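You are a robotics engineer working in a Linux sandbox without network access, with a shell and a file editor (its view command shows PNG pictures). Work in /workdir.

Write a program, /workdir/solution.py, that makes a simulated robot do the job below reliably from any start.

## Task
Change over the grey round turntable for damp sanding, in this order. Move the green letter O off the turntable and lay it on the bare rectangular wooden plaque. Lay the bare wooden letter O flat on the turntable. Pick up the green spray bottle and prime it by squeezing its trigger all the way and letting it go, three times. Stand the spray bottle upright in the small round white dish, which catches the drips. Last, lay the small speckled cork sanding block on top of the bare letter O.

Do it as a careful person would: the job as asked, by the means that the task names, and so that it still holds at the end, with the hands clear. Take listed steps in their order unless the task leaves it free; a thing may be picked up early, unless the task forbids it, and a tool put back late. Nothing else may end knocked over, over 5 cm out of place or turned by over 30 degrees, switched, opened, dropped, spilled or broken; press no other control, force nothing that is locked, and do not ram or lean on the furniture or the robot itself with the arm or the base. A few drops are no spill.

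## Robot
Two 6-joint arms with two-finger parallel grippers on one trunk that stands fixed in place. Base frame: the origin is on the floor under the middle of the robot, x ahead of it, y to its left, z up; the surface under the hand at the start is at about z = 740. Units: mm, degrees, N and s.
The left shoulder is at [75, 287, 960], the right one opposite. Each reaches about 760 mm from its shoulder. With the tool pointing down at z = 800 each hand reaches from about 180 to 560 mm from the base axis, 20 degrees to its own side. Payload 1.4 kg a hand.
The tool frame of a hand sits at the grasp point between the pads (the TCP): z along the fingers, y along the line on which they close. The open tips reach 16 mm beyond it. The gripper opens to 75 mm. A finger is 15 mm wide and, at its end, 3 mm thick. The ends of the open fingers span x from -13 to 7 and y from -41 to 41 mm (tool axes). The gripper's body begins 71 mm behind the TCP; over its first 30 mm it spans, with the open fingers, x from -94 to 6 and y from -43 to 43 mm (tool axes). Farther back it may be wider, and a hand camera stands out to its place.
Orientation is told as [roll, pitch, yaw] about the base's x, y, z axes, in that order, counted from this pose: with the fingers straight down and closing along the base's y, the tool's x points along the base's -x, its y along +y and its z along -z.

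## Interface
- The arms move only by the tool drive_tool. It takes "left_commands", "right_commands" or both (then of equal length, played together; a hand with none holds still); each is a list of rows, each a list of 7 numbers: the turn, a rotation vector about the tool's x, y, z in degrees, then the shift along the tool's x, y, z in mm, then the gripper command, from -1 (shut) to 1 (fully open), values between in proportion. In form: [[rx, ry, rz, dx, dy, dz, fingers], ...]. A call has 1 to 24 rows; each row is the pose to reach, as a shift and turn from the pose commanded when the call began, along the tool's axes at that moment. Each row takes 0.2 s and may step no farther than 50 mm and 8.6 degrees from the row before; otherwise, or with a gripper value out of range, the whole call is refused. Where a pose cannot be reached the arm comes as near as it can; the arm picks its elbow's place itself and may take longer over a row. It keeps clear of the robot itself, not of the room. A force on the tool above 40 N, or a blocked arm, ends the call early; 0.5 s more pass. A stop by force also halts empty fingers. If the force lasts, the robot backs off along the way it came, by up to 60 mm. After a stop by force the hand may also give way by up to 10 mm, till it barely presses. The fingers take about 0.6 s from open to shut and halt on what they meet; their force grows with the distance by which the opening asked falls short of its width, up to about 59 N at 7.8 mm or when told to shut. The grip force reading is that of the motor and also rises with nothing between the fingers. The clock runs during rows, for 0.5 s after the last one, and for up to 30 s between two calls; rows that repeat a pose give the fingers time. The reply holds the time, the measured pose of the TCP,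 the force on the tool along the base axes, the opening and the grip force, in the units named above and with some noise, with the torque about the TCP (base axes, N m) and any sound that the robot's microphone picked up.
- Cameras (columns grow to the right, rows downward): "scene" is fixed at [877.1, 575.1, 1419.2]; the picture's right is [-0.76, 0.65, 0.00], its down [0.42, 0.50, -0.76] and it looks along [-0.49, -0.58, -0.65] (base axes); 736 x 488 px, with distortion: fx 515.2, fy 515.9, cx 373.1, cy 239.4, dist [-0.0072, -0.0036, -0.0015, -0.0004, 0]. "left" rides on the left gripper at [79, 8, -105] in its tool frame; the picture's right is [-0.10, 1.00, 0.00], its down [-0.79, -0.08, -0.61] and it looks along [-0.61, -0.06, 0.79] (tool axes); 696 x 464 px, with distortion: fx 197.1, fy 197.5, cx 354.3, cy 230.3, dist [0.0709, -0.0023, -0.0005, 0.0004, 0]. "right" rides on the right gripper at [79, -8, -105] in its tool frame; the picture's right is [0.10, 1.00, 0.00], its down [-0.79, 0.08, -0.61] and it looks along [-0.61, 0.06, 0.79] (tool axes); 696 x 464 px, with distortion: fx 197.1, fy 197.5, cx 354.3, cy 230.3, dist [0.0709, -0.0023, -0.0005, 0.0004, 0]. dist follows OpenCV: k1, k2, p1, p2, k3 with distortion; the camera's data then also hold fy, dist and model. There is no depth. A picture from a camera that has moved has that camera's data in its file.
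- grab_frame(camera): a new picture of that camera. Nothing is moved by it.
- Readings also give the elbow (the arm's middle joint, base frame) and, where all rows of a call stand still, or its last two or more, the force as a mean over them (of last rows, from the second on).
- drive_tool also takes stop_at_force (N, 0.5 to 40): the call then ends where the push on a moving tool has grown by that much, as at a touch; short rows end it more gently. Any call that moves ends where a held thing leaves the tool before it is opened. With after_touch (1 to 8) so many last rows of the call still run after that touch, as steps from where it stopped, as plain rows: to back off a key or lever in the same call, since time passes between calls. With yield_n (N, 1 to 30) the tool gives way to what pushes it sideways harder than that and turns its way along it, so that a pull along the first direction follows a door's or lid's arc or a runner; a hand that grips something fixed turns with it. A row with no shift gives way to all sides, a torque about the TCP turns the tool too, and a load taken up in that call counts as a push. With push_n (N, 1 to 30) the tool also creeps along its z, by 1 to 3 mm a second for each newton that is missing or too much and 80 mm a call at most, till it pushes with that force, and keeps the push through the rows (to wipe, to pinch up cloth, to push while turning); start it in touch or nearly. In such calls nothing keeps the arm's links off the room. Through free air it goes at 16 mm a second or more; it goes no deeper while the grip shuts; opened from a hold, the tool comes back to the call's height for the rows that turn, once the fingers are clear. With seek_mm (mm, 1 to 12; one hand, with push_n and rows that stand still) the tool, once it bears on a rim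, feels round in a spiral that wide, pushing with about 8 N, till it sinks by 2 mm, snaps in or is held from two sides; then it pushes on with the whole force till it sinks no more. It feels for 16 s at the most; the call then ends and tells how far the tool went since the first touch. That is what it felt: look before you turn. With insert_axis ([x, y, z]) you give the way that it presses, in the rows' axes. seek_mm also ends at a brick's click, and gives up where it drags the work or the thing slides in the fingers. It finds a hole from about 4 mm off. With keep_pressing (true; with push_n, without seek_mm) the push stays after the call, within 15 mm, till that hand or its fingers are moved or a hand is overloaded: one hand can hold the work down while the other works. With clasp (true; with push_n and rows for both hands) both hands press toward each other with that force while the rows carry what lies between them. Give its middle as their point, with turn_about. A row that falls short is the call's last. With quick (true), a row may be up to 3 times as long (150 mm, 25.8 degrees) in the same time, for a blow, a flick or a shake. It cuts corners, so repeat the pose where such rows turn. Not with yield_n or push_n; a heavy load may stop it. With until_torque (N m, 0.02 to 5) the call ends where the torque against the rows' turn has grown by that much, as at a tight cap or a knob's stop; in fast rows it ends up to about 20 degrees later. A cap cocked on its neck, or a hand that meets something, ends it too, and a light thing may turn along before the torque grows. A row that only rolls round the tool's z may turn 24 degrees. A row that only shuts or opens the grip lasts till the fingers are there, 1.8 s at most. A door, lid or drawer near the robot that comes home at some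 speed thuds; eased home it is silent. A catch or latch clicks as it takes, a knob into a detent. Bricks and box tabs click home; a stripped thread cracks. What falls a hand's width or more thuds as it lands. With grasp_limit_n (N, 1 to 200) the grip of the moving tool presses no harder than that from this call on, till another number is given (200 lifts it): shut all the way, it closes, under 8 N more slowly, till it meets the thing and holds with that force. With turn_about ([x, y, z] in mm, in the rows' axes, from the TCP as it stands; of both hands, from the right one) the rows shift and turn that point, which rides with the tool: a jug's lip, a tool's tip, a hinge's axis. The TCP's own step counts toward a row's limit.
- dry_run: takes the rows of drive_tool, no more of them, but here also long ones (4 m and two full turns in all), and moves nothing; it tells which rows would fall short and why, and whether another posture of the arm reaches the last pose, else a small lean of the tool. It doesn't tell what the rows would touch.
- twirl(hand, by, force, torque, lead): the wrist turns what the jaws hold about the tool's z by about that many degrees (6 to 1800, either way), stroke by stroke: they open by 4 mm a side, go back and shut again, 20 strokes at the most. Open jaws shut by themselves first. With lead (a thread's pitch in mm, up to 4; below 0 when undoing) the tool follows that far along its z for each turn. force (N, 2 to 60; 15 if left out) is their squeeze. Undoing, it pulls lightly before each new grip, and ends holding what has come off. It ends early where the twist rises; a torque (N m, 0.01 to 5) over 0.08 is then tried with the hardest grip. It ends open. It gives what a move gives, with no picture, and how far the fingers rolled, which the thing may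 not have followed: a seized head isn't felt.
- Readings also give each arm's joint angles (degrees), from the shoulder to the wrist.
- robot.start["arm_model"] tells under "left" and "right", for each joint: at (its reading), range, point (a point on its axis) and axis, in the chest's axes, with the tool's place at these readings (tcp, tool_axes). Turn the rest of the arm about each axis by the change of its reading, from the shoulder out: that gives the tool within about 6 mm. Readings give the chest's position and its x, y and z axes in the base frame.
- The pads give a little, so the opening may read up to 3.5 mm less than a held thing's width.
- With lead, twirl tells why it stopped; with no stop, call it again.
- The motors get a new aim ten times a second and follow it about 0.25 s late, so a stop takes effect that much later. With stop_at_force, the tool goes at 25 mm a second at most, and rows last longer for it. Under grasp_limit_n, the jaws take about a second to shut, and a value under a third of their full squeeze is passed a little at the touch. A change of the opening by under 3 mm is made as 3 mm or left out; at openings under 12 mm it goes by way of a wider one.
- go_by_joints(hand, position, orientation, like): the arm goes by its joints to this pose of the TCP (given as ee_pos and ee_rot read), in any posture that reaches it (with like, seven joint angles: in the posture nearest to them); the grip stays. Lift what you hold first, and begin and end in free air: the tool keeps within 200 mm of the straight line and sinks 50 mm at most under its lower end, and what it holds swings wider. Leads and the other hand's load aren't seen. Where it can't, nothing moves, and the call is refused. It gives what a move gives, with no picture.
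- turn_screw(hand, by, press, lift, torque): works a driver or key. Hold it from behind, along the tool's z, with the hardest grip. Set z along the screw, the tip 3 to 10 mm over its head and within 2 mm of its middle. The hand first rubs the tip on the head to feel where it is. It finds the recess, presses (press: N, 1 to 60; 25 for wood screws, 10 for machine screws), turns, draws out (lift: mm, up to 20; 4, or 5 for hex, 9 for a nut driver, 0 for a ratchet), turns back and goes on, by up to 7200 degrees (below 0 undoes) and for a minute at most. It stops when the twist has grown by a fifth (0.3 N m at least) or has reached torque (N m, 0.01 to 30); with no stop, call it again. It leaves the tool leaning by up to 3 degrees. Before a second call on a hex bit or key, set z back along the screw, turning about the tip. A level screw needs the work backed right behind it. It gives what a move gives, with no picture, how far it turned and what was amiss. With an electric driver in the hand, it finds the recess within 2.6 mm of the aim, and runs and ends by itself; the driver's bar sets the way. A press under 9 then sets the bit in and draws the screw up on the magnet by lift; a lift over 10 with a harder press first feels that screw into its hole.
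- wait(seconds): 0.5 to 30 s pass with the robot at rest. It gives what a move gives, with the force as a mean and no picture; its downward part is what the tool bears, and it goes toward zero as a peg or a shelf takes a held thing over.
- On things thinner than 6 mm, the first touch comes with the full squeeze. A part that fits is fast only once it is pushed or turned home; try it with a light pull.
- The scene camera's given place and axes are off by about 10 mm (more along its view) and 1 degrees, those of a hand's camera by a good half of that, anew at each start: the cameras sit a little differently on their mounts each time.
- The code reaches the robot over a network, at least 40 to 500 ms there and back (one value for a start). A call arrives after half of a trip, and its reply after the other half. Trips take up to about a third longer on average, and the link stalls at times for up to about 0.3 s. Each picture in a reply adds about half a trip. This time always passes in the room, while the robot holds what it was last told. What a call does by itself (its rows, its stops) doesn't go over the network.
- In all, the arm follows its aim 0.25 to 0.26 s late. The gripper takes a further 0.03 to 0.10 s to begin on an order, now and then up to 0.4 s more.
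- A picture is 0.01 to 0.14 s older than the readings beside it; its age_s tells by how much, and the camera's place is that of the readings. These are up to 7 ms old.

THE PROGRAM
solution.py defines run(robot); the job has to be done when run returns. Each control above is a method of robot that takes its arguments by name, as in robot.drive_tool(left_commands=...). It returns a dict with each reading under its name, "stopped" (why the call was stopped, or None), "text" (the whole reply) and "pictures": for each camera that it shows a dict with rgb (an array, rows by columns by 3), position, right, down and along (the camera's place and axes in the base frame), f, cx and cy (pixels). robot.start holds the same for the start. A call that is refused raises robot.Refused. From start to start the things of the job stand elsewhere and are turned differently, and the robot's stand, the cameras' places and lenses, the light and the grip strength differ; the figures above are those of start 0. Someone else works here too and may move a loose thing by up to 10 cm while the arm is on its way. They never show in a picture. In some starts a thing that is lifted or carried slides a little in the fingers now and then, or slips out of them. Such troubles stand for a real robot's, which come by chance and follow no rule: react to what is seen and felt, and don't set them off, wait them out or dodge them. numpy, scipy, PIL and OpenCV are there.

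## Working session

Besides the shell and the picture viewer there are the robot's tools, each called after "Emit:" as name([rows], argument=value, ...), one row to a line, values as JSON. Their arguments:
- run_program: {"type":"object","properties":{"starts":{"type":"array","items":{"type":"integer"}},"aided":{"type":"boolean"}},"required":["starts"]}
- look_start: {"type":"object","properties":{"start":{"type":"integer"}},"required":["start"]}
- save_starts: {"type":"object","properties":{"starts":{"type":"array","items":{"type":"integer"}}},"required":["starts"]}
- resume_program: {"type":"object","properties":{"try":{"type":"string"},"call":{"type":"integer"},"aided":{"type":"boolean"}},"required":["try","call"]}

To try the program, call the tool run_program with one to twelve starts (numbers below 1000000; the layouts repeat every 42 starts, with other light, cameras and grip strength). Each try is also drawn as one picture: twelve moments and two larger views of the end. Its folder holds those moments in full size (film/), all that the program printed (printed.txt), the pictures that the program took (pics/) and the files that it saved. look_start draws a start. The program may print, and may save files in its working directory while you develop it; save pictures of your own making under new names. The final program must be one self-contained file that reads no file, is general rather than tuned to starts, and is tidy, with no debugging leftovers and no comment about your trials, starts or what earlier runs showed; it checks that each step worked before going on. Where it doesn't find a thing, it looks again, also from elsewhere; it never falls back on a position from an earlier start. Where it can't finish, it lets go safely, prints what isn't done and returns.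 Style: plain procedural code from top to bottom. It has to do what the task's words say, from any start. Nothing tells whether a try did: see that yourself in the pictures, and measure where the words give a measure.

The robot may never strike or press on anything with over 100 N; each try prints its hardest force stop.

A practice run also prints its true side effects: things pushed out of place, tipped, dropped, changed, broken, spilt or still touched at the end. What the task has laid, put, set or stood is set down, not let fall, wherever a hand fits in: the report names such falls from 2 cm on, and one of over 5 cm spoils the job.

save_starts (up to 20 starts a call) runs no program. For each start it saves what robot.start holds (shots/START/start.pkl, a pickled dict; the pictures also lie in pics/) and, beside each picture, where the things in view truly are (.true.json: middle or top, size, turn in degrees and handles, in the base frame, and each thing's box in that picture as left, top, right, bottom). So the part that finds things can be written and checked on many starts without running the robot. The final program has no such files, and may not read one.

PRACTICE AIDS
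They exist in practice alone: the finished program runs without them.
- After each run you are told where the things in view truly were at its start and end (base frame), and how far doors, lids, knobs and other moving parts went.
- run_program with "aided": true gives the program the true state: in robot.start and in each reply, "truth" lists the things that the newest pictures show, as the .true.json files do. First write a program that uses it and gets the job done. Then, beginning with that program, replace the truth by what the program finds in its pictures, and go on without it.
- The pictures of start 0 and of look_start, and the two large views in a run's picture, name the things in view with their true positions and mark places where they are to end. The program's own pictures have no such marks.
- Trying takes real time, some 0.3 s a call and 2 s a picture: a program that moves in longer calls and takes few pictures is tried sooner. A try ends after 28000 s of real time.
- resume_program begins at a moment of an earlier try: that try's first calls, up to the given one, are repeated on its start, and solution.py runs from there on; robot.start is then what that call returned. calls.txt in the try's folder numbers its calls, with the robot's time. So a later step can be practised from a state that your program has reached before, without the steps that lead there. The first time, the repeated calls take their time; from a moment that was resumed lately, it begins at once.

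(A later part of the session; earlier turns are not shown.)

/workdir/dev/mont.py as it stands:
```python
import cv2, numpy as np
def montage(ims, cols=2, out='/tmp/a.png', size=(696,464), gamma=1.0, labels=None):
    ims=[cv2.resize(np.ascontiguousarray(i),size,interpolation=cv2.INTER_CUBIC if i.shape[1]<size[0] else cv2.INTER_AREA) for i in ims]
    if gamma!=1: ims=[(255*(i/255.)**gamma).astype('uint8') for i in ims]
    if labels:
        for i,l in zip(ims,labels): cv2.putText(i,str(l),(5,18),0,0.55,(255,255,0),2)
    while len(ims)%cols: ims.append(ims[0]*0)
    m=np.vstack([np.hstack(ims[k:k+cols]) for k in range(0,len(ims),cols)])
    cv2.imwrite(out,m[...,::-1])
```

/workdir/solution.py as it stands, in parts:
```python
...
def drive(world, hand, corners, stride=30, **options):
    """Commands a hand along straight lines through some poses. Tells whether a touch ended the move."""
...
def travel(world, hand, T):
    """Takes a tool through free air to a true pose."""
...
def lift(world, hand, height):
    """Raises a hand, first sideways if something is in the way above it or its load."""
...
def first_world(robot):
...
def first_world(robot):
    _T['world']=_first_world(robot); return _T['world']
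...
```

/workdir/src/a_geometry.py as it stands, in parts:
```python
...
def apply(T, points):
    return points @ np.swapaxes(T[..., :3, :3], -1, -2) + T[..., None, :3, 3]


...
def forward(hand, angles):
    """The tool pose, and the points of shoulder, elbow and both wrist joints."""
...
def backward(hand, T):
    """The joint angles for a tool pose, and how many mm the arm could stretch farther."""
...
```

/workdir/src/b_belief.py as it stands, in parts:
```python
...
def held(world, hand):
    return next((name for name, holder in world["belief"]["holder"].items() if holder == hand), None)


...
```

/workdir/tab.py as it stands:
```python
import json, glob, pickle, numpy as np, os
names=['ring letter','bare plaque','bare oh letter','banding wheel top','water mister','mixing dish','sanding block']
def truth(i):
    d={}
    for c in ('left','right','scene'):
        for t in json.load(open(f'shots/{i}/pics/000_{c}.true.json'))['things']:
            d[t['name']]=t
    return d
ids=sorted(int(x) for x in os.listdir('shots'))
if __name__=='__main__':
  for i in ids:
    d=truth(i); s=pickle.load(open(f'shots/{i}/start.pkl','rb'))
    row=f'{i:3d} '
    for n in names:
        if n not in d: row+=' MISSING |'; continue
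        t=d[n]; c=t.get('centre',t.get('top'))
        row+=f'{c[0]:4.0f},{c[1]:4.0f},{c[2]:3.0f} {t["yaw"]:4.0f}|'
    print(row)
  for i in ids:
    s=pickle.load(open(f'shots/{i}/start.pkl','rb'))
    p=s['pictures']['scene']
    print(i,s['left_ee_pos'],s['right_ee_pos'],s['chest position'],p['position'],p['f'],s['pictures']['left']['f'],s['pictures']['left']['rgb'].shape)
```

Emit:
run_program(starts=[0], aided=true)

```text
start 0: the program ran to its end; ended at 218 s after 123 calls; force stops 0; side effects: none; picture: runs/008_start0/film.png
truly, at the start (base frame, mm): ring letter middle [608.0, -172.0, 813.0], turned 1.0 degrees; bare plaque middle [688.0, -22.0, 749.0], turned -38.0 degrees; bare oh letter middle [337.0, -218.0, 755.0], turned 6.0 degrees; banding wheel top top [601.0, -163.0, 798.0], turned -135.0 degrees; water mister middle [524.0, 80.0, 852.0], turned 149.0 degrees; small spray bottle trigger middle [550.0, 64.0, 920.0], turned to -0.0 degrees (shut 0.0, open 20.0); mixing dish middle [591.0, 282.0, 754.0], turned -137.0 degrees; sanding block middle [311.0, -3.0, 755.0], turned 140.0 degrees; jar lid middle [319.0, -624.0, 819.0], turned 160.0 degrees; stencilled tee letter middle [222.0, -365.0, 755.0], turned -135.0 degrees; mosaic letter middle [135.0, -457.0, 755.0], turned -135.0 degrees; sage paint jar middle [319.0, -624.0, 782.0], turned 160.0 degrees; tub lid middle [81.0, -632.0, 789.0], turned 171.0 degrees; grey paintbrush middle [457.0, -532.0, 746.0], turned -57.0 degrees; filler tub middle [81.0, -632.0, 765.0], turned 171.0 degrees; crumpled glove middle [423.0, -648.0, 746.0]
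truly, at the end (base frame, mm): ring letter middle [401.0, 101.0, 755.0], turned 180.0 degrees; bare plaque middle [688.0, -22.0, 749.0], turned -38.0 degrees; bare oh letter middle [337.0, -218.0, 755.0], turned 6.0 degrees; banding wheel top top [601.0, -163.0, 798.0], turned -131.0 degrees; water mister middle [524.0, 80.0, 852.0], turned 149.0 degrees; small spray bottle trigger middle [550.0, 64.0, 920.0], turned to -0.0 degrees (shut 0.0, open 20.0); mixing dish middle [591.0, 282.0, 754.0], turned -137.0 degrees; sanding block middle [311.0, -3.0, 755.0], turned 140.0 degrees; jar lid middle [319.0, -624.0, 819.0], turned 160.0 degrees; sage paint jar middle [319.0, -624.0, 782.0], turned 160.0 degrees; mosaic letter middle [135.0, -457.0, 755.0], turned -135.0 degrees; stencilled tee letter middle [222.0, -365.0, 755.0], turned -135.0 degrees; tub lid middle [81.0, -632.0, 789.0], turned 171.0 degrees; filler tub middle [81.0, -632.0, 765.0], turned 171.0 degrees; black paintbrush middle [263.0, -789.0, 829.0], turned -174.0 degrees; grey paintbrush middle [457.0, -532.0, 746.0], turned -57.0 degrees
truly, parts that move: small spray bottle trigger turns from 0 (shut) to 20 (open) degrees: -0 at the start, -0 to -0 on the way, -0 at the end; banding wheel head turns from 0 (shut) to 360 (open) degrees: 0 at the start, 0 to 22.8 on the way, 4 at the end
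Trouble: the green O slipped out of the right hand
Trouble: the green O met something before it was down
Trouble: the green O met something before it was down
Trouble: the green O met something before it was down
Trouble: the green O met something before it was down
Trouble: the green O has to be held in another way
Trouble: the green O has to be held in another way
Not done: lay the green O on the plaque; lay the bare O on the turntable; prime the bottle; stand the bottle in the dish; lay the block on the bare O
```

```bash
cd /workdir && cut -c1-200 runs/008_start0/log.txt | head -120
```

```text
  0   0.0 look#0 scene want ['tur', 'gre', 'bot', 'bar', 'dis', 'pla', 'blo'] seen tur gre bot bar dis pla blo |  gre(-7,-11,0) bar(-8,-13,0) pla(-8,-9,-0) blo(-8,-10,0) dis(-8,-9,0) tur(-8,-12,-0) bo
  0   0.0 look#1 left want ['tur', 'gre', 'bot', 'bar', 'dis', 'pla', 'blo'] seen tur bot bar pla blo |  gre(-3,-7,0) bar(-4,-8,0) pla(-3,-6,-0) blo(-4,-6,-0) dis(-2,-5,0) tur(-3,-7,0) bot(-3,-6,1) 3.
  0   0.0 look#2 right want ['gre', 'dis'] seen gre bot bar dis blo |  gre(152,-150,-58) bar(-4,-4,0) pla(-2,-3,-0) blo(-5,-2,-0) tur(-3,-4,0) bot(-3,-2,1) 1.1s
  1  13.4       drive l 4 [ 259.3   87.2 1020.8] w 75.0 f 0.2 [-4.1  3.2 -3.3]  
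  1  13.4 < lift ['left']  0.0s
  2  14.7       drive r 4 [ 249.8 -476.3 1020.1] w 75.0 f 0.1 [-1.8  0.7  0. ]  
  2  14.7 < lift ['right']  0.0s
  2  14.7 < route ['left'] n 20 gap 8 0.0s
  3  19.4       drive l 20 [ 373.3  222.3 1010.9] w 75.0 f 0.0 [ 1.5 -0.9 -0.5]  
  3  19.4 < travel ['left'] [ 365.   219.3 1018.1] h-45 t35 0.0s
  4  19.4 look#3 left want ['gre', 'dis'] seen tur gre bot bar dis pla blo |  gre(-3,-5,0) bar(-4,-5,0) pla(-3,-3,-1) blo(-4,-2,-0) dis(-4,-3,-0) tur(4,-16,0) bot(-3,-3,1) 1.7s
  4  19.4 < route ['right'] n 18 gap 10 0.0s
  5  25.6       drive r 18 [ 474.2 -266.  1015.6] w 75.0 f 0.1 [-6.2 -1.1 -3.5]  
  5  25.6 < travel ['right'] [ 479.1 -268.  1015.3] h10 t30 0.0s
  6  25.6 look#4 right want ['tur', 'gre'] seen tur gre bot dis pla |  gre(0,-4,0) bar(-1,-5,0) blo(-2,-2,-0) tur(3,-1,0) 0.4s
  6  25.6 < route ['right'] n 8 gap 23 0.0s
  7  28.5       drive r 8 [ 481.1 -225.5 1034. ] w 75.0 f 0.1 [-4.1 -2.4 -3.5]  
  7  28.5 < travel ['right'] [ 481.6 -230.8 1028.7] h-14 t25 0.0s
  8  28.5 look#5 right want ['tur'] seen tur gre pla |  gre(1,-4,0) bar(-1,-5,0) blo(-2,-3,-0) tur(3,-1,0) bot(-1,-2,1) 0.2s
  8  28.5 < route ['left'] n 17 gap 12 0.0s
  9  32.8       drive l 17 [ 243.2  479.5 1048. ] w 75.0 f 0.2 [ 0.4 -0.3 -0.9]  
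  9  32.8 < travel ['left'] [ 233.6  506.8 1050. ] h50 t20 0.0s
 10  32.8 look#6 scene want ['tur'] seen tur gre bot bar dis pla blo |  gre(0,-4,-0) bar(-0,-5,0) blo(-1,-3,-0) 0.2s
 11  32.8 look#7 scene want ['pla', 'gre'] seen tur gre bot bar dis pla blo |  gre(1,-4,-0) bar(-0,-5,0) blo(-1,-3,-0) 0.3s
 11  32.8 < locate ['plaque', 'green O']  0.3s
 11  32.8 < plan ['green O'] cost 7.3 right [ 630.1 -124.6  826.1] h-35 t60 spot False 0.1s
 11  32.8 < route ['right'] n 13 gap 26 0.0s
 12  37.7       drive r 13 [ 629.4 -121.1  894.7] w 75.0 f 0.0 [-7.9 -5.2 -0.3]  
 12  37.7 < travel ['right'] [ 630.1 -124.6  886.1] h-35 t60 0.0s
 13  38.9       drive r 2 [ 631.6 -119.9  894.3] w 64.1 f 0.1 [ 1.2  1.1 -0.2]  
 14  38.9 look#8 right want ['gre'] seen gre |  gre(1,-4,-0) bar(-0,-5,0) 0.2s
 15  41.0       drive r 6 [ 632.  -119.   869.9] w 64.1 f 0.1 [3.9 2.4 1.8]  
 16  41.0 look#9 right want ['gre'] seen gre |  gre(1,-4,0) bar(-0,-5,0) 0.2s
 16  41.0 < home_in ['right'] miss [1.1 0.7 6.1] 0.2deg 0.2s
 17  44.7       drive r 14 [ 630.8 -120.4  827.5] w 64.1 f 0.1 [1.1 0.6 0.4]  
 17  44.7 < feel ['right'] False miss [-0.2 -0.3 -0.9] 0.0s
 18  46.4       drive r 2 [ 629.8 -120.8  830. ] w 47.3 f 53.0 [-3.1 -1.7  2.9]  
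 19  48.2       drive r 6 [ 620.5 -120.9  846.1] w 43.4 f 56.8 [-0.1 -0.1 -5.8]  
 19  48.2 < lift ['right']  0.0s
 20  48.2 look#10 right want ['gre'] seen gre |  gre(0,-6,-0 tilt 6/1) bar(-0,-5,0) 0.2s
 20  48.2 < pick ['right', 'green O']  0.7s
 20  48.2 < route ['right'] n 11 gap 10 0.0s
 21  50.2       drive r 16 [ 674.3 -112.4  873.4] w 0.0 f 45.5 [-0.1  0.4 -0.4] stopped in row 5 (right hand): the held thing left the tool; the comma 
 21  50.2 !! travel RuntimeError('the green O slipped out of the right hand')
 21  50.2 !! set_down RuntimeError('the green O slipped out of the right hand')
 22  51.8       drive l 6 [ 243.4  479.8 1079.2] w 75.0 f 0.0 [-0.4 -2.1 -1.5]  
 22  51.8 < lift ['left']  0.0s
 23  53.6       drive r 2 [ 673.6 -112.1  872.9] w 59.4 f 0.1 [-1.7 -1.1 -1.4]  
 23  53.6 < get_clear []  0.0s
 24  53.6 look#11 scene want ['pla', 'gre'] seen tur gre bot bar dis pla blo |  gre(4,-1,1) bar(2,-5,0) blo(1,-3,-1) 0.8s
 24  53.6 < locate ['plaque', 'green O']  0.8s
 24  53.6 < plan ['green O'] cost 9.8 right [ 658.5 -117.2  828.5] h-9 t52 spot False 0.1s
 24  53.6 < route ['left'] n 8 gap 8 0.1s
 25  56.9       drive l 8 [ 241.3  478.  1027.8] w 75.0 f 0.0 [2.8 1.4 2.2]  
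 25  56.9 < travel ['left'] [ 233.6  506.8 1050. ] h50 t20 0.1s
 26  57.7       go_by r 0 [ 674.4 -112.   871.3] w 59.4 f 0.1 [4.5 1.8 0.3]  
 26  57.7 < route ['right'] n 8 gap 34 0.0s
 27  59.9       drive r 8 [ 655.4 -112.2  886. ] w 59.4 f 0.1 [11.   6.  -0.2]  
 27  59.9 < travel ['right'] [ 658.5 -117.2  888.5] h-9 t52 0.0s
 28  61.3       drive r 2 [ 654.9 -111.5  885.2] w 63.6 f 0.2 [-0.3 -0.1  0. ]  
 29  61.3 look#12 right want ['gre'] seen gre pla |  gre(3,-2,0) bar(2,-5,0) pla(3,-1,-0) 0.2s
 30  63.0       drive r 4 [ 656.1 -116.1  871.4] w 63.6 f 0.1 [ 7.3  2.6 -0.6]  
 31  63.0 look#13 right want ['gre'] seen gre pla |  gre(3,-3,0) bar(2,-5,0) pla(3,-1,-0) tur(3,-3,1) 0.2s
 31  63.0 < home_in ['right'] miss [0.1 0.1 6.5] 0.2deg 0.2s
 32  66.7       drive r 14 [ 657.7 -116.1  842.9] w 63.6 f 0.0 [-0.6 -0.2  3. ]  
 32  66.7 < feel ['right'] False miss [ 1.6  0.4 13.1] 0.0s
 33  68.2       drive r 5 [ 656.6 -115.4  828.6] w 63.6 f 0.0 [ 0.4 -1.2  1.3]  
 33  68.2 < feel ['right'] False miss [ 0.5  1.1 -1.3] 0.0s
 34  69.9       drive r 2 [ 656.5 -116.8  829. ] w 44.2 f 57.7 [-1.2 -0.1  2.6]  
 35  71.7       drive r 6 [ 642.1 -120.8  841.6] w 42.6 f 49.2 [-0.6  1.4 -5.2]  
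 35  71.7 < lift ['right']  0.0s
 36  71.7 look#14 right want ['gre'] seen tur gre pla |  gre(4,-3,1 tilt 1/1) bar(3,-5,0) pla(3,-1,-0) blo(2,-2,-0) tur(4,-2,1) 0.2s
 36  71.7 < pick ['right', 'green O']  0.8s
 36  71.7 < route ['right'] n 10 gap 7 0.1s
 37  76.2       drive r 16 [634.6  25.9 838.9] w 42.6 f 49.1 [-8.1 -5.2 -2.3]  
 37  76.2 < travel ['right'] [644.2  26.  847.4] h27 t47 0.1s
 38  76.2 look#15 scene want ['gre', 'pla'] seen tur gre bot bar dis pla blo |  gre(2,-1,-0 tilt 4/4) bar(3,-5,0) pla(3,-1,-0) blo(2,-3,-0) tur(3,-2,1) 0.7s
 39  76.2 look#16 right want ['gre', 'pla'] seen gre dis pla |  gre(3,-1,0 tilt 4/3) bar(3,-5,0) blo(2,-3,-0) 0.8s
 40  79.3       drive r 2 [638.7  27.8 820.2] w 42.6 f 48.7 [-2.2 -1.9 -3.2]  
 41  79.3 look#17 right want ['gre', 'pla'] seen tur gre |  gre(3,-2,1 tilt 2/2) bar(3,-5,0) pla(3,-1,-0) blo(1,-3,-0) 0.7s
 42  82.5       drive r 9 [636.8  24.6 831. ] w 42.6 f 49.3 [ 1.5  0.5 -1.3]  
 43  82.5 look#18 right want ['gre', 'pla'] seen gre |  gre(3,-2,-0 tilt 1/1) bar(3,-5,0) pla(3,-1,-0) blo(1,-3,-0) 0.8s
 44  85.6       drive r 8 [638.2  26.  835. ] w 42.6 f 49.4 [ 6.2  4.5 -2. ]  
 45  85.6 look#19 right want ['gre', 'pla'] seen gre pla |  gre(3,-2,-0 tilt 1/0) bar(3,-5,0) blo(1,-3,-0) 0.8s
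 46  88.8       drive r 8 [639.5  27.1 838.7] w 42.6 f 49.6 [-10.   -5.8  -0.4]  
 47  88.8 look#20 right want ['gre', 'pla'] seen gre pla |  gre(3,-2,0 tilt 1/0) bar(3,-5,0) blo(1,-3,-0) bot(2,-2,2) 0.7s
 47  88.8 < home_in ['right'] miss [-2.4 -1.7  3.2] 0.3deg 3.2s
 48  90.7       drive r 21 [633.5  24.6 829.7] w 42.6 f 49.0 [3.  1.7 0.3] stopped in row 2 (right hand): the force on the tool changed by as muc 
 48  90.7 < feel ['right'] True miss [-9.  -4.3 53.2] 0.0s
 48  90.7 !! set_down RuntimeError('the green O met something before it was down')
 49  92.5       drive l 6 [ 240.4  476.8 1076.7] w 75.0 f 0.0 [-4.3 -3.2 -6.4]  
 49  92.5 < lift ['left']  0.0s
 50  94.7       drive r 8 [644.7   4.3 867.1] w 42.6 f 49.0 [-3.7 -1.  -1.1]  
 50  94.7 < lift ['right']  0.0s
 50  94.7 < get_clear []  0.0s
 50  94.7 < route ['left'] n 8 gap 8 0.1s
 51  97.0       drive l 8 [ 237.4  477.1 1028.9] w 75.0 f 0.0 [-2.8  0.9  1.1]  
 51  97.0 < travel ['left'] [ 233.6  506.8 1050. ] h50 t20 0.1s
 52  98.5       go_by r 0 [632.2  -1.9 841.7] w 42.6 f 48.9 [ 5.9  3.5 -3.5]  
 52  98.5 < route ['right'] n 8 gap 8 0.2s
 53 101.1       drive r 9 [626.8  27.2 844.6] w 42.6 f 48.5 [-12.5  -7.9  -0.9]  
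 53 101.1 < travel ['right'] [636.9  28.1 847.2] h31 t46 0.2s
 54 101.1 look#21 scene want ['gre', 'pla'] seen tur gre bot bar dis pla blo |  gre(2,-3,-2 tilt 4/4) bar(3,-5,0) blo(1,-3,-0) 0.3s
 55 101.1 look#22 right want ['gre', 'pla'] seen gre pla |  gre(3,-2,-1 tilt 4/3) bar(3,-5,0) blo(1,-3,-0) 0.7s
 56 103.8       drive r 3 [632.6  28.5 822.2] w 42.6 f 48.8 [-7.4 -4.3 -1.9]  
 57 103.8 look#23 right want ['gre', 'pla'] seen gre |  gre(3,-2,-0 tilt 2/1) bar(2,-5,0) blo(1,-3,-0) 0.8s
 58 107.3       drive r 10 [634.5  28.8 833.1] w 42.6 f 49.4 [ 7.4  5.4 -3.3]  
 59 107.3 look#24 right want ['gre', 'pla'] seen gre pla |  gre(3,-2,-0 tilt 1/0) bar(2,-5,0) pla(3,-1,-0) blo(1,-3,-0) 0.9s
 59 107.3 < home_in ['right'] miss [-2.3 -1.5 -2.8] 0.2deg 1.8s
 60 109.8       drive r 20 [626.4  25.7 818.9] w 42.6 f 48.9 [ 0.1 -0.6 -2.4] stopped in row 4 (right hand): the force on the tool changed by as muc 
 60 109.8 < feel ['right'] True miss [-10.8  -4.6  42.3] 0.0s
 60 109.8 !! set_down RuntimeError('the green O met something before it was down')
 61 111.5       drive l 6 [ 238.2  477.3 1078.6] w 75.0 f 0.1 [-2.9 -4.  -4. ]  
 61 111.5 < lift ['left']  0.0s
 62 113.8       drive r 8 [642.9   5.2 866.3] w 42.6 f 48.2 [-7.8 -3.7 -0.6]  
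 62 113.8 < lift ['right']  0.0s
 62 113.8 < get_clear []  0.0s
 62 113.8 < route ['left'] n 8 gap 7 0.1s
 63 116.1       drive l 8 [ 237.6  477.7 1024.6] w 75.0 f 0.0 [-0.4  0.8 -1.9]  
 63 116.1 < travel ['left'] [ 233.6  506.8 1050. ] h50 t20 0.1s
```

View /workdir/runs/008_start0/film.png

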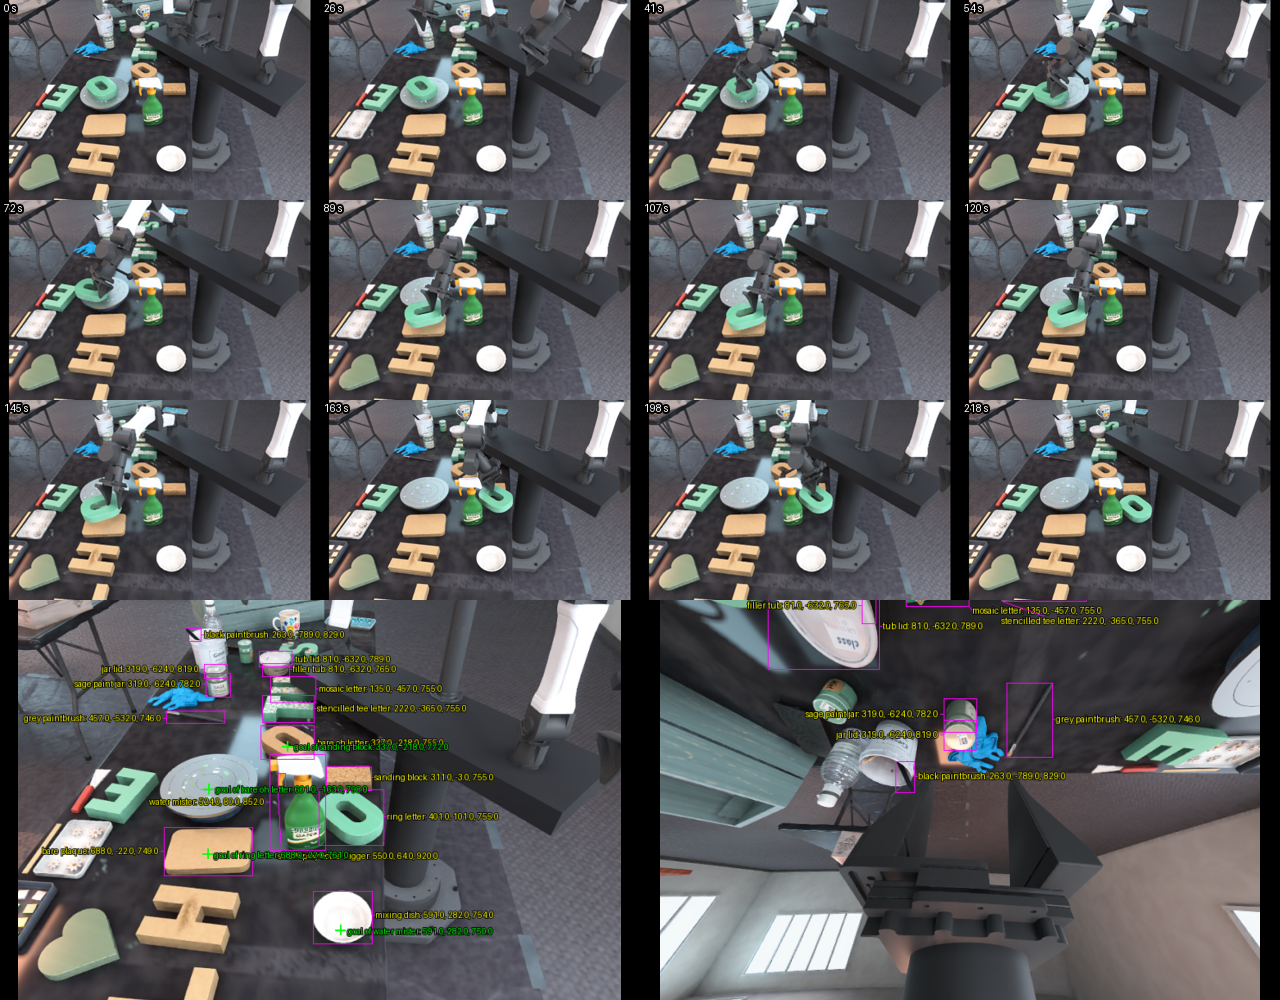

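```bash
cd /workdir && export OMP_NUM_THREADS=1 && cat > dev/lag.py <<'E'
import sys; sys.path.insert(0,'dev')
from load import *
for run_ in sys.argv[1:]:
  S=pickle.load(open(f'runs/{run_}/snaps.pkl','rb'))['snaps']
  for k,s in enumerate(S):
    h=s['camera']; w=s['world']
    if h=='scene': continue
    q=w['angles'][h]; lag=backward(h,w['aim'][h])[0]-q; name=held(w,h); tq=''
    if name:
        com=np.array([0,0,15 if name!='bottle' else 70.]); P=w['belief']['place'][name]
        f=lambda q:apply(forward(h,q)[0]@P,com[None])[...,0,2]
        tq=(f(q+0.01*np.eye(6))-f(q))/0.01*57.3
    print(k,h[0],name,q,'lag',lag,'cart',w['aim'][h][:3,3]-forward(h,q)[0][:3,3],tq,'U'*(h in w['aim unsure']))
E
python dev/lag.py 008_start0; cut -c1-170 runs/008_start0/log.txt | tail -42
```

```text
1 l None [41.2 11.6 88.7 79.9 89.8 41. ] lag [0. 0. 0. 0. 0. 0.] cart [ 0.  0. -0.]  
2 r None [-37.    4.5  97.5  77.8  90.2 -36.8] lag [0. 0. 0. 0. 0. 0.] cart [-0.  0. -0.]  
3 l None [  8.4   0.1  98.3  61.2  70.7 -34.6] lag [-0.4 -0.6  0.6 -0.6 -0.4 -0.3] cart [0.  1.1 0.6]  
4 r None [ 4.4 15.5 80.6 55.7 87.9 -5. ] lag [ 0.   0.4 -0.5 -0.2 -0.3  0.2] cart [2.8 1.3 0.1]  
5 r None [ 12.   23.8  64.1  68.8 101.   23.6] lag [ 0.   1.1 -1.5  1.1  0.2  0.4] cart [ 1.5  0.2 -0.7]  
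8 r None [ 28.   54.9  58.1  27.7 140.8  44.1] lag [ 0.2  0.8 -1.   0.9  0.4  0.3] cart [-0.4  0.8 -2.8]  
9 r None [ 28.2  57.2  59.2  24.9 141.4  44.7] lag [ 0.2  0.9  0.3 -0.4  0.5  0.3] cart [-1.7 -0.4 -9.5]  
10 r green O [ 28.5  58.8  60.2  26.6 141.2  44.9] lag [-0.1 -2.  -1.5  0.2  0.9  0.3] cart [ 8.6  0.8 29.2] [   0.  -515.1 -289.3  -45.9  118.6  -47.8] 
12 r None [ 22.7  53.6  60.1  19.6 115.   21.7] lag [-0.2 -0.6 -0.7  0.7 -0.2 -0.3] cart [ 1.6 -1.4  9.1]  
13 r None [ 22.2  53.6  63.8  14.9 114.6  20.9] lag [-0.2 -0.5  0.7 -0.9 -0.3 -0.3] cart [ 1.  -1.4  2.3]  
14 r green O [ 22.   55.1  65.1  16.9 113.6  20.7] lag [-0.1 -2.1 -1.3 -1.1  0.6 -0. ] cart [13.   2.7 33.7] [   0.  -568.8 -352.3 -110.3   76.8  -41.6] 
16 r green O [30.2 74.9 25.6 35.9 93.2  1.9] lag [-0.  -0.2 -1.5 -1.4  0.4 -0.6] cart [ 9.7  3.3 15.9] [   0.  -653.9 -399.  -147.2   44.6  -37. ] 
17 r green O [30.2 74.3 31.7 28.9 93.2  1.5] lag [-0.  -2.3  0.1 -2.4  0.6 -0.9] cart [12.3  4.1 31.3] [   0.  -658.4 -404.1 -152.1   43.6  -38. ] 
18 r green O [30.2 70.4 37.6 26.1 93.5  1.2] lag [ 0.1 -2.   0.  -2.6  0.5 -0.9] cart [11.8  5.1 29.9] [   0.  -655.5 -406.7 -155.2   43.7  -38.8] 
19 r green O [30.2 70.4 37.1 26.2 93.5  0.9] lag [ 0.  -1.3 -0.5 -2.3  0.5 -0.7] cart [11.3  4.6 24.9] [   0.  -657.7 -409.  -157.3   43.5  -39.2] 
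20 r green O [30.3 70.8 35.4 27.2 93.5  0.9] lag [ 0.  -0.4 -1.3 -2.3  0.6 -0.5] cart [11.9  4.7 19. ] [   0.  -659.3 -410.  -157.9   43.4  -39.4] 
22 r green O [29.9 70.4 33.2 32.9 88.9 -2.1] lag [ 0.1  0.2 -1.3 -1.8  0.9 -0.3] cart [ 9.5  4.1 10.8] [   0.  -652.3 -403.5 -151.3   36.2  -36.3] 
23 r green O [29.9 70.9 38.4 25.6 89.6 -2.3] lag [ 0.1 -0.7 -1.7 -1.7  0.8 -0.6] cart [12.9  5.1 24.3] [   0.  -658.3 -408.9 -157.8   37.1  -38.1] 
24 r green O [29.9 69.4 39.3 24.9 89.8 -2.2] lag [ 0.  -1.2 -0.6 -2.4  0.6 -0.8] cart [11.8  4.5 23.7] [   0.  -660.4 -413.2 -161.9   36.7  -38.9] 
26 r green O [30.  70.3 34.  32.3 89.  -2.2] lag [-0.2  0.5 -2.7 -0.9  0.6 -0.2] cart [11.9  2.3 14.5] [   0.  -652.1 -403.5 -151.2   37.   -36.6] 
27 r green O [30.  71.1 34.7 28.  89.8 -2. ] lag [-0.2  0.1 -1.2 -1.8  0.5 -0.3] cart [10.8  1.5 11.7] [   0.  -663.4 -413.6 -161.5   36.8  -38.8] 
29 r green O [29.9 70.8 33.2 32.7 88.7 -1.8] lag [-0.   0.3 -2.3 -0.9  0.9 -0.3] cart [10.8  2.5 14.7] [   0.  -652.7 -403.3 -151.    36.1  -36.3] 
30 r green O [29.8 71.7 34.2 28.7 89.6 -1.9] lag [ 0.1 -0.9  0.1 -2.9  0.8 -0.4] cart [10.5  4.8 16.8] [   0.  -661.1 -410.5 -158.4   37.   -38.2] 
32 r green O [29.8 72.3 31.7 33.4 88.8 -1.8] lag [-0.  -1.1 -1.1 -1.6  0.8 -0.3] cart [11.3  3.3 23.2] [   0.  -656.6 -405.1 -152.8   36.2  -35.4] 
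34 r green O [  39.2   55.8   56.8   74.2   53.  -100.9] lag [ 0.2 -0.1 -0.5 -0.7 -0.8 -0.6] cart [2.  6.4 3.1] [   0.  -497.4 -279.1  -29.8  -91.2  -31.9] 
35 r green O [ 41.9  53.5  68.4  60.2  58.5 -94.1] lag [ 0.2 -1.7 -0.1 -0.7 -0.5  0. ] cart [ 3.8  7.9 14. ] [   0.  -497.2 -285.   -45.3  -72.   -27.4] 
36 r None [ 41.9  50.8  63.7  66.2  58.4 -93.3] lag [-0.2 -3.1  3.6 -2.7 -0.4 -0.5] cart [0.2 0.1 9.5]  U
38 r None [ 37.   50.3  70.9  57.8  39.  -88.3] lag [-0.3  0.5  0.4 -0.5 -0.6  0.4] cart [-0.  -1.3 -4.1]  
39 r None [ 36.5  53.1  73.4  52.2  38.3 -87.7] lag [-0.2  0.9  0.4 -0.7 -0.6  0.3] cart [-1.7 -1.4 -7.6]  
40 r green O [ 37.   51.8  77.8  52.4  38.3 -86.1] lag [ 0.3 -1.9 -0.5 -0.8 -0.5  0. ] cart [ 6.1  8.9 17. ] [   0.  -471.6 -264.3  -37.1 -120.1  -33.7] 
42 r green O [ 40.6  43.9  81.4  45.   52.  -77.4] lag [ 0.3 -0.  -1.3 -0.4 -0.4 -0.2] cart [4.3 8.1 7.1] [   0.  -497.3 -314.2  -79.6  -79.8  -30.7] 
43 r green O [ 40.6  44.7  85.7  38.   52.1 -77.3] lag [ 0.1 -0.3  0.1 -1.6 -0.9 -0.6] cart [2.8 6.6 3.9] [   0.  -498.8 -313.1  -87.7  -78.5  -32.1] 
44 r None [ 40.6  42.   84.2  42.   51.4 -77.4] lag [-0.1 -1.8  1.2 -0.7 -0.5 -1.1] cart [0.4 0.7 9.6]  U
100 175.2 look#37 scene want ['pla', 'gre'] seen tur gre bot bar dis pla blo |  bar(1,-5,0) blo(-1,-3,-1) 0.3s
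100 175.2 < locate ['plaque', 'green O']  0.3s
100 175.2 < plan ['green O'] cost 13.1 right [373.  58. 770.] h126 t52 spot False 1.2s
100 175.2 < route ['left'] n 8 gap 7 0.1s
101 179.1       drive l 8 [ 237.1  479.4 1027.8] w 75.0 f 0.1 [0.3 1.8 2.4]  
101 179.1 < travel ['left'] [ 233.6  506.8 1050. ] h50 t20 0.1s
102 180.0       go_by r 0 [378.8  51.9 846. ] w 59.9 f 0.0 [ 8.7  6.  -0.4]  
102 180.0 < route ['right'] n 8 gap 30 0.0s
103 182.2       drive r 8 [371.9  61.4 841.1] w 59.9 f 0.1 [-9.3 -4.3  1.6]  
103 182.2 < travel ['right'] [373.  58. 830.] h126 t52 0.0s
104 184.2       drive r 2 [371.5  61.6 840.6] w 63.8 f 0.1 [-0.3  0.1  0. ]  
105 184.2 look#38 right want ['gre'] seen gre blo |  bar(1,-5,0) blo(-2,-3,-1) 0.6s
106 186.7       drive r 6 [374.1  60.5 809.4] w 63.8 f 0.1 [2.2 0.7 0.3]  
107 186.7 look#39 right want ['gre'] seen blo |  bar(1,-5,0) blo(-2,-3,-1) tur(2,-2,1) 0.6s
107 186.7 < home_in ['right'] miss [1.5 0.5 3.4] 0.4deg 0.6s
108 190.6       drive r 13 [370.5  58.4 767.6] w 63.8 f 0.1 [-3.1 -1.1  1.3]  
108 190.6 < feel ['right'] False miss [-2.2 -1.6 -3.6] 0.0s
109 192.0       drive r 2 [374.5  60.3 769.2] w 45.1 f 56.9 [2.4 1.7 1.6]  
110 194.0       drive r 7 [352.9  49.7 802.5] w 42.0 f 53.6 [ 1.7 -1.2 -4.8]  
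110 194.0 < lift ['right']  0.0s
111 194.0 look#40 right want ['gre'] seen gre blo |  gre(-0,-2,1 tilt 14/15) bar(1,-5,0) 0.5s
111 194.0 < pick ['right', 'green O']  2.0s
111 194.0 < set_down ['right', 'green O', 'plaque'] False 0.3s
111 194.0 < route ['right'] n 8 gap 19 0.0s
112 197.6       drive r 10 [370.1  55.9 827.6] w 42.0 f 52.6 [-9.  -6.4 -1.2]  
112 197.6 < travel ['right'] [375.3  61.8 828.4] h117 t40 0.0s
113 197.6 look#41 scene want ['gre'] seen tur gre bot bar dis pla blo |  gre(0,-2,1 tilt 2/2) bar(1,-5,0) 0.2s
114 197.6 look#42 right want ['gre'] seen gre blo |  gre(-0,-2,1 tilt 2/2) bar(1,-5,0) 0.3s
115 200.0       drive r 5 [370.9  56.4 805.7] w 42.0 f 53.0 [ 0.9 -0.2 -0.1]  
116 200.0 look#43 right want ['gre'] seen gre blo |  gre(0,-2,1 tilt 1/0) bar(1,-5,0) 0.1s
116 200.0 < home_in ['right'] miss [1.9 1.  3.7] 0.4deg 0.2s
117 204.6       drive r 17 [370.2  58.1 769.9] w 42.0 f 53.0 [0.9 0.4 0.7] stopped in row 17 (right hand): the force on the tool changed by as mu 
117 204.6 < feel ['right'] True miss [ 1.4  2.8 14.8] 0.0s
118 205.8       drive r 2 [371.2  58.9 769.8] w 62.2 f 0.1 [ 2.3  1.8 -0.4]  
119 207.9       drive r 8 [369.8  57.4 832.3] w 62.2 f 0.0 [-1.5 -0.3 -1.8]  
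120 207.9 look#44 right want ['gre'] seen gre blo |  bar(1,-5,0) tur(2,-2,1) 0.2s
120 207.9 < set_down ['right', 'green O'] True 1.0s
121 209.1       go_by r 0 [370.5  57.3 837.1] w 62.2 f 0.0 [ 7.8  4.4 -0.5]  
121 209.1 < route ['right'] n 37 gap 20 0.0s
122 214.5       drive r 24 [ 397.  -387.9  992. ] w 62.2 f 0.1 [ 6.2 -2.2  2.5]  
123 217.7       drive r 13 [ 235.3 -502.5 1055.5] w 62.2 f 0.0 [ 2.1 -2.6  2.1]  
123 217.7 < travel ['right'] [ 233.6 -506.8 1050. ] h-50 t20 0.0s
```

```bash
cd /workdir && grep -E '^(60|6|2) [0-9] ' runs/007_start0/printed.txt | cut -c1-120
cat > dev/explore4.py <<'E'


def run(robot):
    np.set_printoptions(precision=2,suppress=True,linewidth=200)
    import pickle
    w=first_world(robot); data=[]
    hand='right' if robot.start['right_ee_pos'][2]>950 else 'left'
    lift(w,hand,60)
    q0=np.array([0,50,50,30,100,10.])
    travel(w,hand,forward(hand,np.array([0,30,60,40,100,10.]))[0]); 
    q=np.array([0,35,50,40,100,10.])
    def go(qs,tag):
        drive(w,hand,forward(hand,np.array(qs))[0]); data.append((tag,np.array(qs[-1]),w['angles'][hand].copy()))
    go([q-3,q-2,q-1,q-0.5,q],'in')
    for k in range(8): q=q+0.2; go([q],'fwd')
    for k in range(14): q=q-0.25; go([q],'back')
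    for n,st in ((6,0.5),(6,-0.5),(3,1.5),(3,-1.5),(1,3),(1,-3),(12,0.25),(12,-0.25)):
        qs=[q+st*(k+1) for k in range(n)]; q=qs[-1]; go(qs,f'{n}x{st}')
    open('log.txt','w').write('\n'.join(f'{t} {c[1]:.2f} {c-m}' for t,c,m in data)+'\n')
E
cat src/[a-f]_*.py dev/explore4.py > solution.py
```

```text
60 0 [ 0.   0.9  5.  -0.3 -0.8  0.1] [ 0.2 -0.8  0.8 -0.9  0.3 -0.2] None
60 1 [ 1.   0.   0.3 -0.1  0.1  0.1] [ 0.1 -0.6  0.3 -0.5  0.1 -0.4] None
60 2 [ 0.9 -0.2  0.6 -0.1 -0.   0.1] [ 0.1 -0.2 -0.4  0.   0.  -0.5] None
60 3 [ 0.6  0.  -0.1  0.3  0.1 -0.1] [ 0.1 -0.  -0.8  0.3 -0.  -0.1] None
60 4 [ 0.6  0.2 -0.1  0.2  0.1 -0.1] [ 0.1  0.2 -1.3  0.6 -0.2  0. ] None
60 5 [-2.7 -0.2 -7.5  0.1  0.7 -0. ] [ 0.   0.3 -0.3  0.2 -0.1  0.1] None
60 6 [-1.8  0.4 -4.7  0.   0.5 -0.1] [ 0.   0.5  0.2  0.  -0.2  0.1] None
60 7 [-0.5  0.4 -2.4  0.1  0.3  0.1] [ 0.2  0.6  0.2  0.1 -0.1  0.2] None
6 0 [ 0.3  1.   5.   0.1 -0.3 -0. ] [ 0.  -0.4 -0.2  0.3 -0.1  0.1] None
6 1 [ 1.2 -0.5  5.8  0.1 -0.8  0.1] [-0.  -0.8 -0.1 -0.2 -0.   0.1] None
6 2 [-0.7  0.5 -4.2  0.1  0.5 -0. ] [ 0.  -0.6  0.2 -0.1 -0.1  0.1] None
6 3 [-0.1  0.1  0.3 -0.   0.2  0.1] [ 0.   0.1 -1.4  1.  -0.1  0.1] None
6 4 [ 0.4  0.7 -2.4 -0.1  0.1  0. ] [ 0.1  0.3 -1.3  0.7 -0.2  0. ] None
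6 5 [ 0.2  0.5 -2.7 -0.1  0.1  0.1] [ 0.1  0.6 -1.6  0.8 -0.1  0. ] None
6 6 [-0.9 -0.2 -7.   0.   0.6 -0.2] [ 0.2  0.8 -0.6  0.1 -0.1  0.1] None
6 7 [-1.7 -1.  -7.1  0.   0.6 -0.1] [ 0.1  0.9  0.4 -0.3  0.   0.1] None
2 0 [-0.1 -0.1  8.1  0.1 -0.7 -0. ] [ 0.  -1.5  1.5 -0.8  0.   0. ] None
2 1 [-0.2  0.1 -4.   0.1  0.4 -0. ] [-0.  -1.2  1.5 -0.6 -0.   0.1] None
2 2 [ 0.1 -0.5 -3.5  0.1  0.4 -0. ] [-0.   0.2 -0.5  0.4 -0.1  0.2] None
2 3 [-0.9  0.1 -7.8  0.   0.6  0. ] [-0.1  0.9 -0.5  0.5 -0.   0.1] None
2 4 [ 0.5 -1.   5.2 -0.  -0.2 -0.1] [-0.2  1.4 -2.6  1.7 -0.1  0.1] None
2 5 [ 0.2  1.  -3.   0.   0.1  0. ] [-0.   1.  -1.2  0.8  0.   0.1] None
2 6 [-0.4  0.3 -3.   0.   0.2  0. ] [-0.   1.1 -1.   0.7  0.1  0.2] None
2 7 [-0.1 -0.1 -3.1  0.   0.1  0. ] [-0.   1.  -0.1  0.   0.   0.2] None
```

Emit:
run_program(starts=[0,1], aided=true)

```text
start 0: the program ran to its end; ended at 42 s after 33 calls; force stops 0; side effects: none; picture: runs/009_start0/film.png
truly, at the start (base frame, mm): ring letter middle [608.0, -172.0, 813.0], turned 1.0 degrees; bare plaque middle [688.0, -22.0, 749.0], turned -38.0 degrees; bare oh letter middle [337.0, -218.0, 755.0], turned 6.0 degrees; banding wheel top top [601.0, -163.0, 798.0], turned -135.0 degrees; water mister middle [524.0, 80.0, 852.0], turned 149.0 degrees; small spray bottle trigger middle [550.0, 64.0, 920.0], turned to -0.0 degrees (shut 0.0, open 20.0); mixing dish middle [591.0, 282.0, 754.0], turned -137.0 degrees; sanding block middle [311.0, -3.0, 755.0], turned 140.0 degrees; jar lid middle [319.0, -624.0, 819.0], turned 160.0 degrees; stencilled tee letter middle [222.0, -365.0, 755.0], turned -135.0 degrees; mosaic letter middle [135.0, -457.0, 755.0], turned -135.0 degrees; sage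 paint jar middle [319.0, -624.0, 782.0], turned 160.0 degrees; tub lid middle [81.0, -632.0, 789.0], turned 171.0 degrees; grey paintbrush middle [457.0, -532.0, 746.0], turned -57.0 degrees; filler tub middle [81.0, -632.0, 765.0], turned 171.0 degrees; crumpled glove middle [423.0, -648.0, 746.0]
truly, at the end (base frame, mm): ring letter middle [608.0, -172.0, 813.0], turned 1.0 degrees; bare plaque middle [688.0, -22.0, 749.0], turned -38.0 degrees; bare oh letter middle [337.0, -218.0, 755.0], turned 6.0 degrees; banding wheel top top [601.0, -163.0, 798.0], turned -135.0 degrees; water mister middle [524.0, 80.0, 852.0], turned 149.0 degrees; small spray bottle trigger middle [550.0, 64.0, 920.0], turned to -0.0 degrees (shut 0.0, open 20.0); mixing dish middle [591.0, 282.0, 754.0], turned -137.0 degrees; sanding block middle [311.0, -3.0, 755.0], turned 140.0 degrees; banding wheel head middle [601.0, -163.0, 792.0], turned to 0.0 degrees (shut 0.0, open 360.0); plain mint letter middle [760.0, -307.0, 755.0], turned -55.0 degrees; banding wheel middle [601.0, -163.0, 762.0], turned -135.0 degrees; plastic spatula middle [815.0, -394.0, 747.0], turned -131.0 degrees; clay daisy middle [854.0, -232.0, 747.0], turned -85.0 degrees; clay daisy middle [885.0, -263.0, 746.0], turned -10.0 degrees; grey paintbrush middle [457.0, -532.0, 746.0], turned -57.0 degrees; clay daisy middle [886.0, -200.0, 747.0], turned -110.0 degrees
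truly, parts that move: small spray bottle trigger turns from 0 (shut) to 20 (open) degrees: -0 at the start, -0 to -0 on the way, -0 at the end; banding wheel head turns from 0 (shut) to 360 (open) degrees: 0 at the start, 0 to 0 on the way, 0 at the end

start 1: the program ran to its end; ended at 56 s after 33 calls; force stops 0; side effects: none; picture: runs/009_start1/film.png
truly, at the start (base frame, mm): ring letter middle [626.0, 18.0, 813.0], turned -170.0 degrees; bare plaque middle [670.0, 169.0, 749.0], turned 9.0 degrees; bare oh letter middle [507.0, -190.0, 755.0], turned -83.0 degrees; banding wheel top top [640.0, 10.0, 798.0], turned -90.0 degrees; water mister middle [445.0, 98.0, 852.0], turned 96.0 degrees; small spray bottle trigger middle [448.0, 67.0, 920.0], turned to -0.0 degrees (shut 0.0, open 20.0); mixing dish middle [419.0, 363.0, 754.0], turned 143.0 degrees; sanding block middle [293.0, -114.0, 755.0], turned 82.0 degrees; mosaic letter middle [518.0, -527.0, 755.0], turned -90.0 degrees; stencilled tee letter middle [515.0, -401.0, 755.0], turned -90.0 degrees; stencilled serif letter middle [413.0, -693.0, 755.0], turned -90.0 degrees; bare aitch letter middle [590.0, 335.0, 755.0], turned -93.0 degrees
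truly, at the end (base frame, mm): ring letter middle [626.0, 18.0, 813.0], turned -170.0 degrees; bare plaque middle [670.0, 169.0, 749.0], turned 9.0 degrees; bare oh letter middle [507.0, -190.0, 755.0], turned -83.0 degrees; banding wheel top top [640.0, 10.0, 798.0], turned -90.0 degrees; water mister middle [445.0, 98.0, 852.0], turned 96.0 degrees; small spray bottle trigger middle [448.0, 67.0, 920.0], turned to -0.0 degrees (shut 0.0, open 20.0); mixing dish middle [419.0, 363.0, 754.0], turned 143.0 degrees; sanding block middle [293.0, -114.0, 755.0], turned 82.0 degrees; jar lid middle [767.0, -516.0, 819.0], turned -155.0 degrees; stencilled tee letter middle [515.0, -401.0, 755.0], turned -90.0 degrees; grey paintbrush middle [799.0, -353.0, 746.0], turned -12.0 degrees; sage paint jar middle [767.0, -516.0, 782.0], turned -155.0 degrees; mosaic letter middle [518.0, -527.0, 755.0], turned -90.0 degrees; crumpled glove middle [857.0, -460.0, 746.0]; bare aitch letter middle [590.0, 335.0, 755.0], turned -93.0 degrees
truly, parts that move: small spray bottle trigger turns from 0 (shut) to 20 (open) degrees: -0 at the start, -0 to -0 on the way, -0 at the end; banding wheel head turns from 0 (shut) to 360 (open) degrees: -0 at the start, -0 to -0 on the way, -0 at the end
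```

```bash
cd /workdir && paste runs/009_start0/log.txt runs/009_start1/log.txt
```

```text
in 35.00 [ 0.21  3.28 -9.28  7.64  0.05  0.67]	in 35.00 [ 0.25  2.67 -8.03  6.73  0.11  0.35]
fwd 35.20 [ 0.36  3.22 -9.44  7.63  0.17  0.59]	fwd 35.20 [ 0.31  2.88 -8.45  6.81  0.29  0.4 ]
fwd 35.40 [ 0.21  2.57 -8.63  6.8   0.18  0.62]	fwd 35.40 [ 0.18  2.68 -8.1   6.52  0.19  0.06]
fwd 35.60 [ 0.14  2.84 -8.65  6.82  0.16  0.41]	fwd 35.60 [ 0.19  2.08 -7.5   5.92  0.2   0.32]
fwd 35.80 [ 0.16  2.48 -8.49  6.77  0.29  0.54]	fwd 35.80 [ 0.17  2.27 -7.48  6.09  0.13  0.1 ]
fwd 36.00 [ 0.17  2.69 -8.62  7.04  0.09  0.21]	fwd 36.00 [ 0.28  2.49 -7.97  6.52  0.3   0.26]
fwd 36.20 [ 0.17  2.59 -8.33  7.04  0.33  0.43]	fwd 36.20 [ 0.15  2.34 -7.51  6.23  0.09  0.23]
fwd 36.40 [ 0.17  2.54 -8.42  7.19  0.15  0.42]	fwd 36.40 [ 0.33  2.4  -7.43  6.37  0.27  0.23]
fwd 36.60 [ 0.1   2.59 -8.37  7.29 -0.12  0.43]	fwd 36.60 [ 0.07  2.21 -7.13  6.07  0.11  0.38]
back 36.35 [-0.03  2.3  -8.33  6.61 -0.23  0.21]	back 36.35 [-0.15  2.03 -7.33  5.71 -0.02  0.15]
back 36.10 [-0.17  1.97 -8.24  6.2  -0.5  -0.02]	back 36.10 [-0.21  1.67 -7.58  5.79 -0.21 -0.05]
back 35.85 [-0.2   1.69 -8.32  6.2  -0.24 -0.04]	back 35.85 [-0.36  1.5  -7.4   5.36 -0.41 -0.28]
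back 35.60 [-0.35  1.4  -8.4   6.14 -0.46 -0.15]	back 35.60 [-0.1   1.33 -7.68  6.05  0.1  -0.35]
back 35.35 [-0.17  1.35 -8.66  6.3  -0.25 -0.06]	back 35.35 [-0.24  1.01 -7.86  5.79 -0.16 -0.53]
back 35.10 [-0.3   1.16 -8.7   6.4  -0.49 -0.15]	back 35.10 [-0.25  0.98 -7.72  5.57 -0.19 -0.31]
back 34.85 [-0.28  1.28 -9.24  6.55 -0.24 -0.01]	back 34.85 [-0.39  0.91 -7.86  5.55 -0.35 -0.31]
back 34.60 [-0.32  1.2  -8.56  6.14 -0.57 -0.27]	back 34.60 [-0.24  1.09 -8.09  5.42 -0.34 -0.59]
back 34.35 [-0.16  1.1  -8.87  6.48 -0.29 -0.06]	back 34.35 [-0.25  1.   -8.14  5.66 -0.23 -0.22]
back 34.10 [-0.05  1.25 -9.16  6.64 -0.08  0.12]	back 34.10 [-0.37  1.04 -8.47  5.64 -0.36 -0.57]
back 33.85 [-0.13  1.3  -9.17  6.38 -0.22 -0.08]	back 33.85 [-0.45  1.1  -8.43  5.72 -0.53 -0.44]
back 33.60 [-0.13  1.77 -9.71  6.99 -0.09 -0.1 ]	back 33.60 [-0.2   1.64 -8.91  6.23 -0.19 -0.32]
back 33.35 [-0.2   1.6  -9.94  6.85 -0.23 -0.15]	back 33.35 [-0.25  1.59 -9.17  6.23 -0.28 -0.56]
back 33.10 [-0.33  1.87 -9.71  7.02 -0.54 -0.15]	back 33.10 [-0.3   1.36 -8.45  5.83 -0.12 -0.35]
6x0.5 36.10 [ 0.23  2.71 -8.56  7.18  0.33  0.38]	6x0.5 36.10 [ 0.33  1.87 -6.86  5.87  0.18  0.39]
6x-0.5 33.10 [ -0.26   1.98 -10.35   7.08  -0.46  -0.44]	6x-0.5 33.10 [-0.19  1.7  -9.11  6.23 -0.17 -0.12]
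3x1.5 37.60 [ 0.22  2.35 -7.66  7.17  0.17  0.61]	3x1.5 37.60 [ 0.11  1.68 -6.06  5.74  0.18  0.15]
3x-1.5 33.10 [ -0.11   2.   -10.58   7.09  -0.25  -0.21]	3x-1.5 33.10 [-0.02  1.89 -9.91  6.24 -0.07 -0.08]
1x3 36.10 [ 0.25  2.9  -8.96  7.88  0.12  0.34]	1x3 36.10 [ 0.11  2.61 -7.47  6.37  0.14  0.25]
1x-3 33.10 [ -0.18   1.98 -10.47   6.95  -0.46  -0.05]	1x-3 33.10 [-0.4   1.54 -8.6   6.05 -0.63 -0.38]
12x0.25 36.10 [ 0.1   2.65 -8.62  6.95  0.09  0.22]	12x0.25 36.10 [ 0.12  2.04 -7.24  5.92 -0.1   0.35]
12x-0.25 33.10 [-0.17  1.56 -9.72  6.34 -0.15  0.04]	12x-0.25 33.10 [-0.41  1.03 -7.71  4.97 -0.47 -0.46]
```

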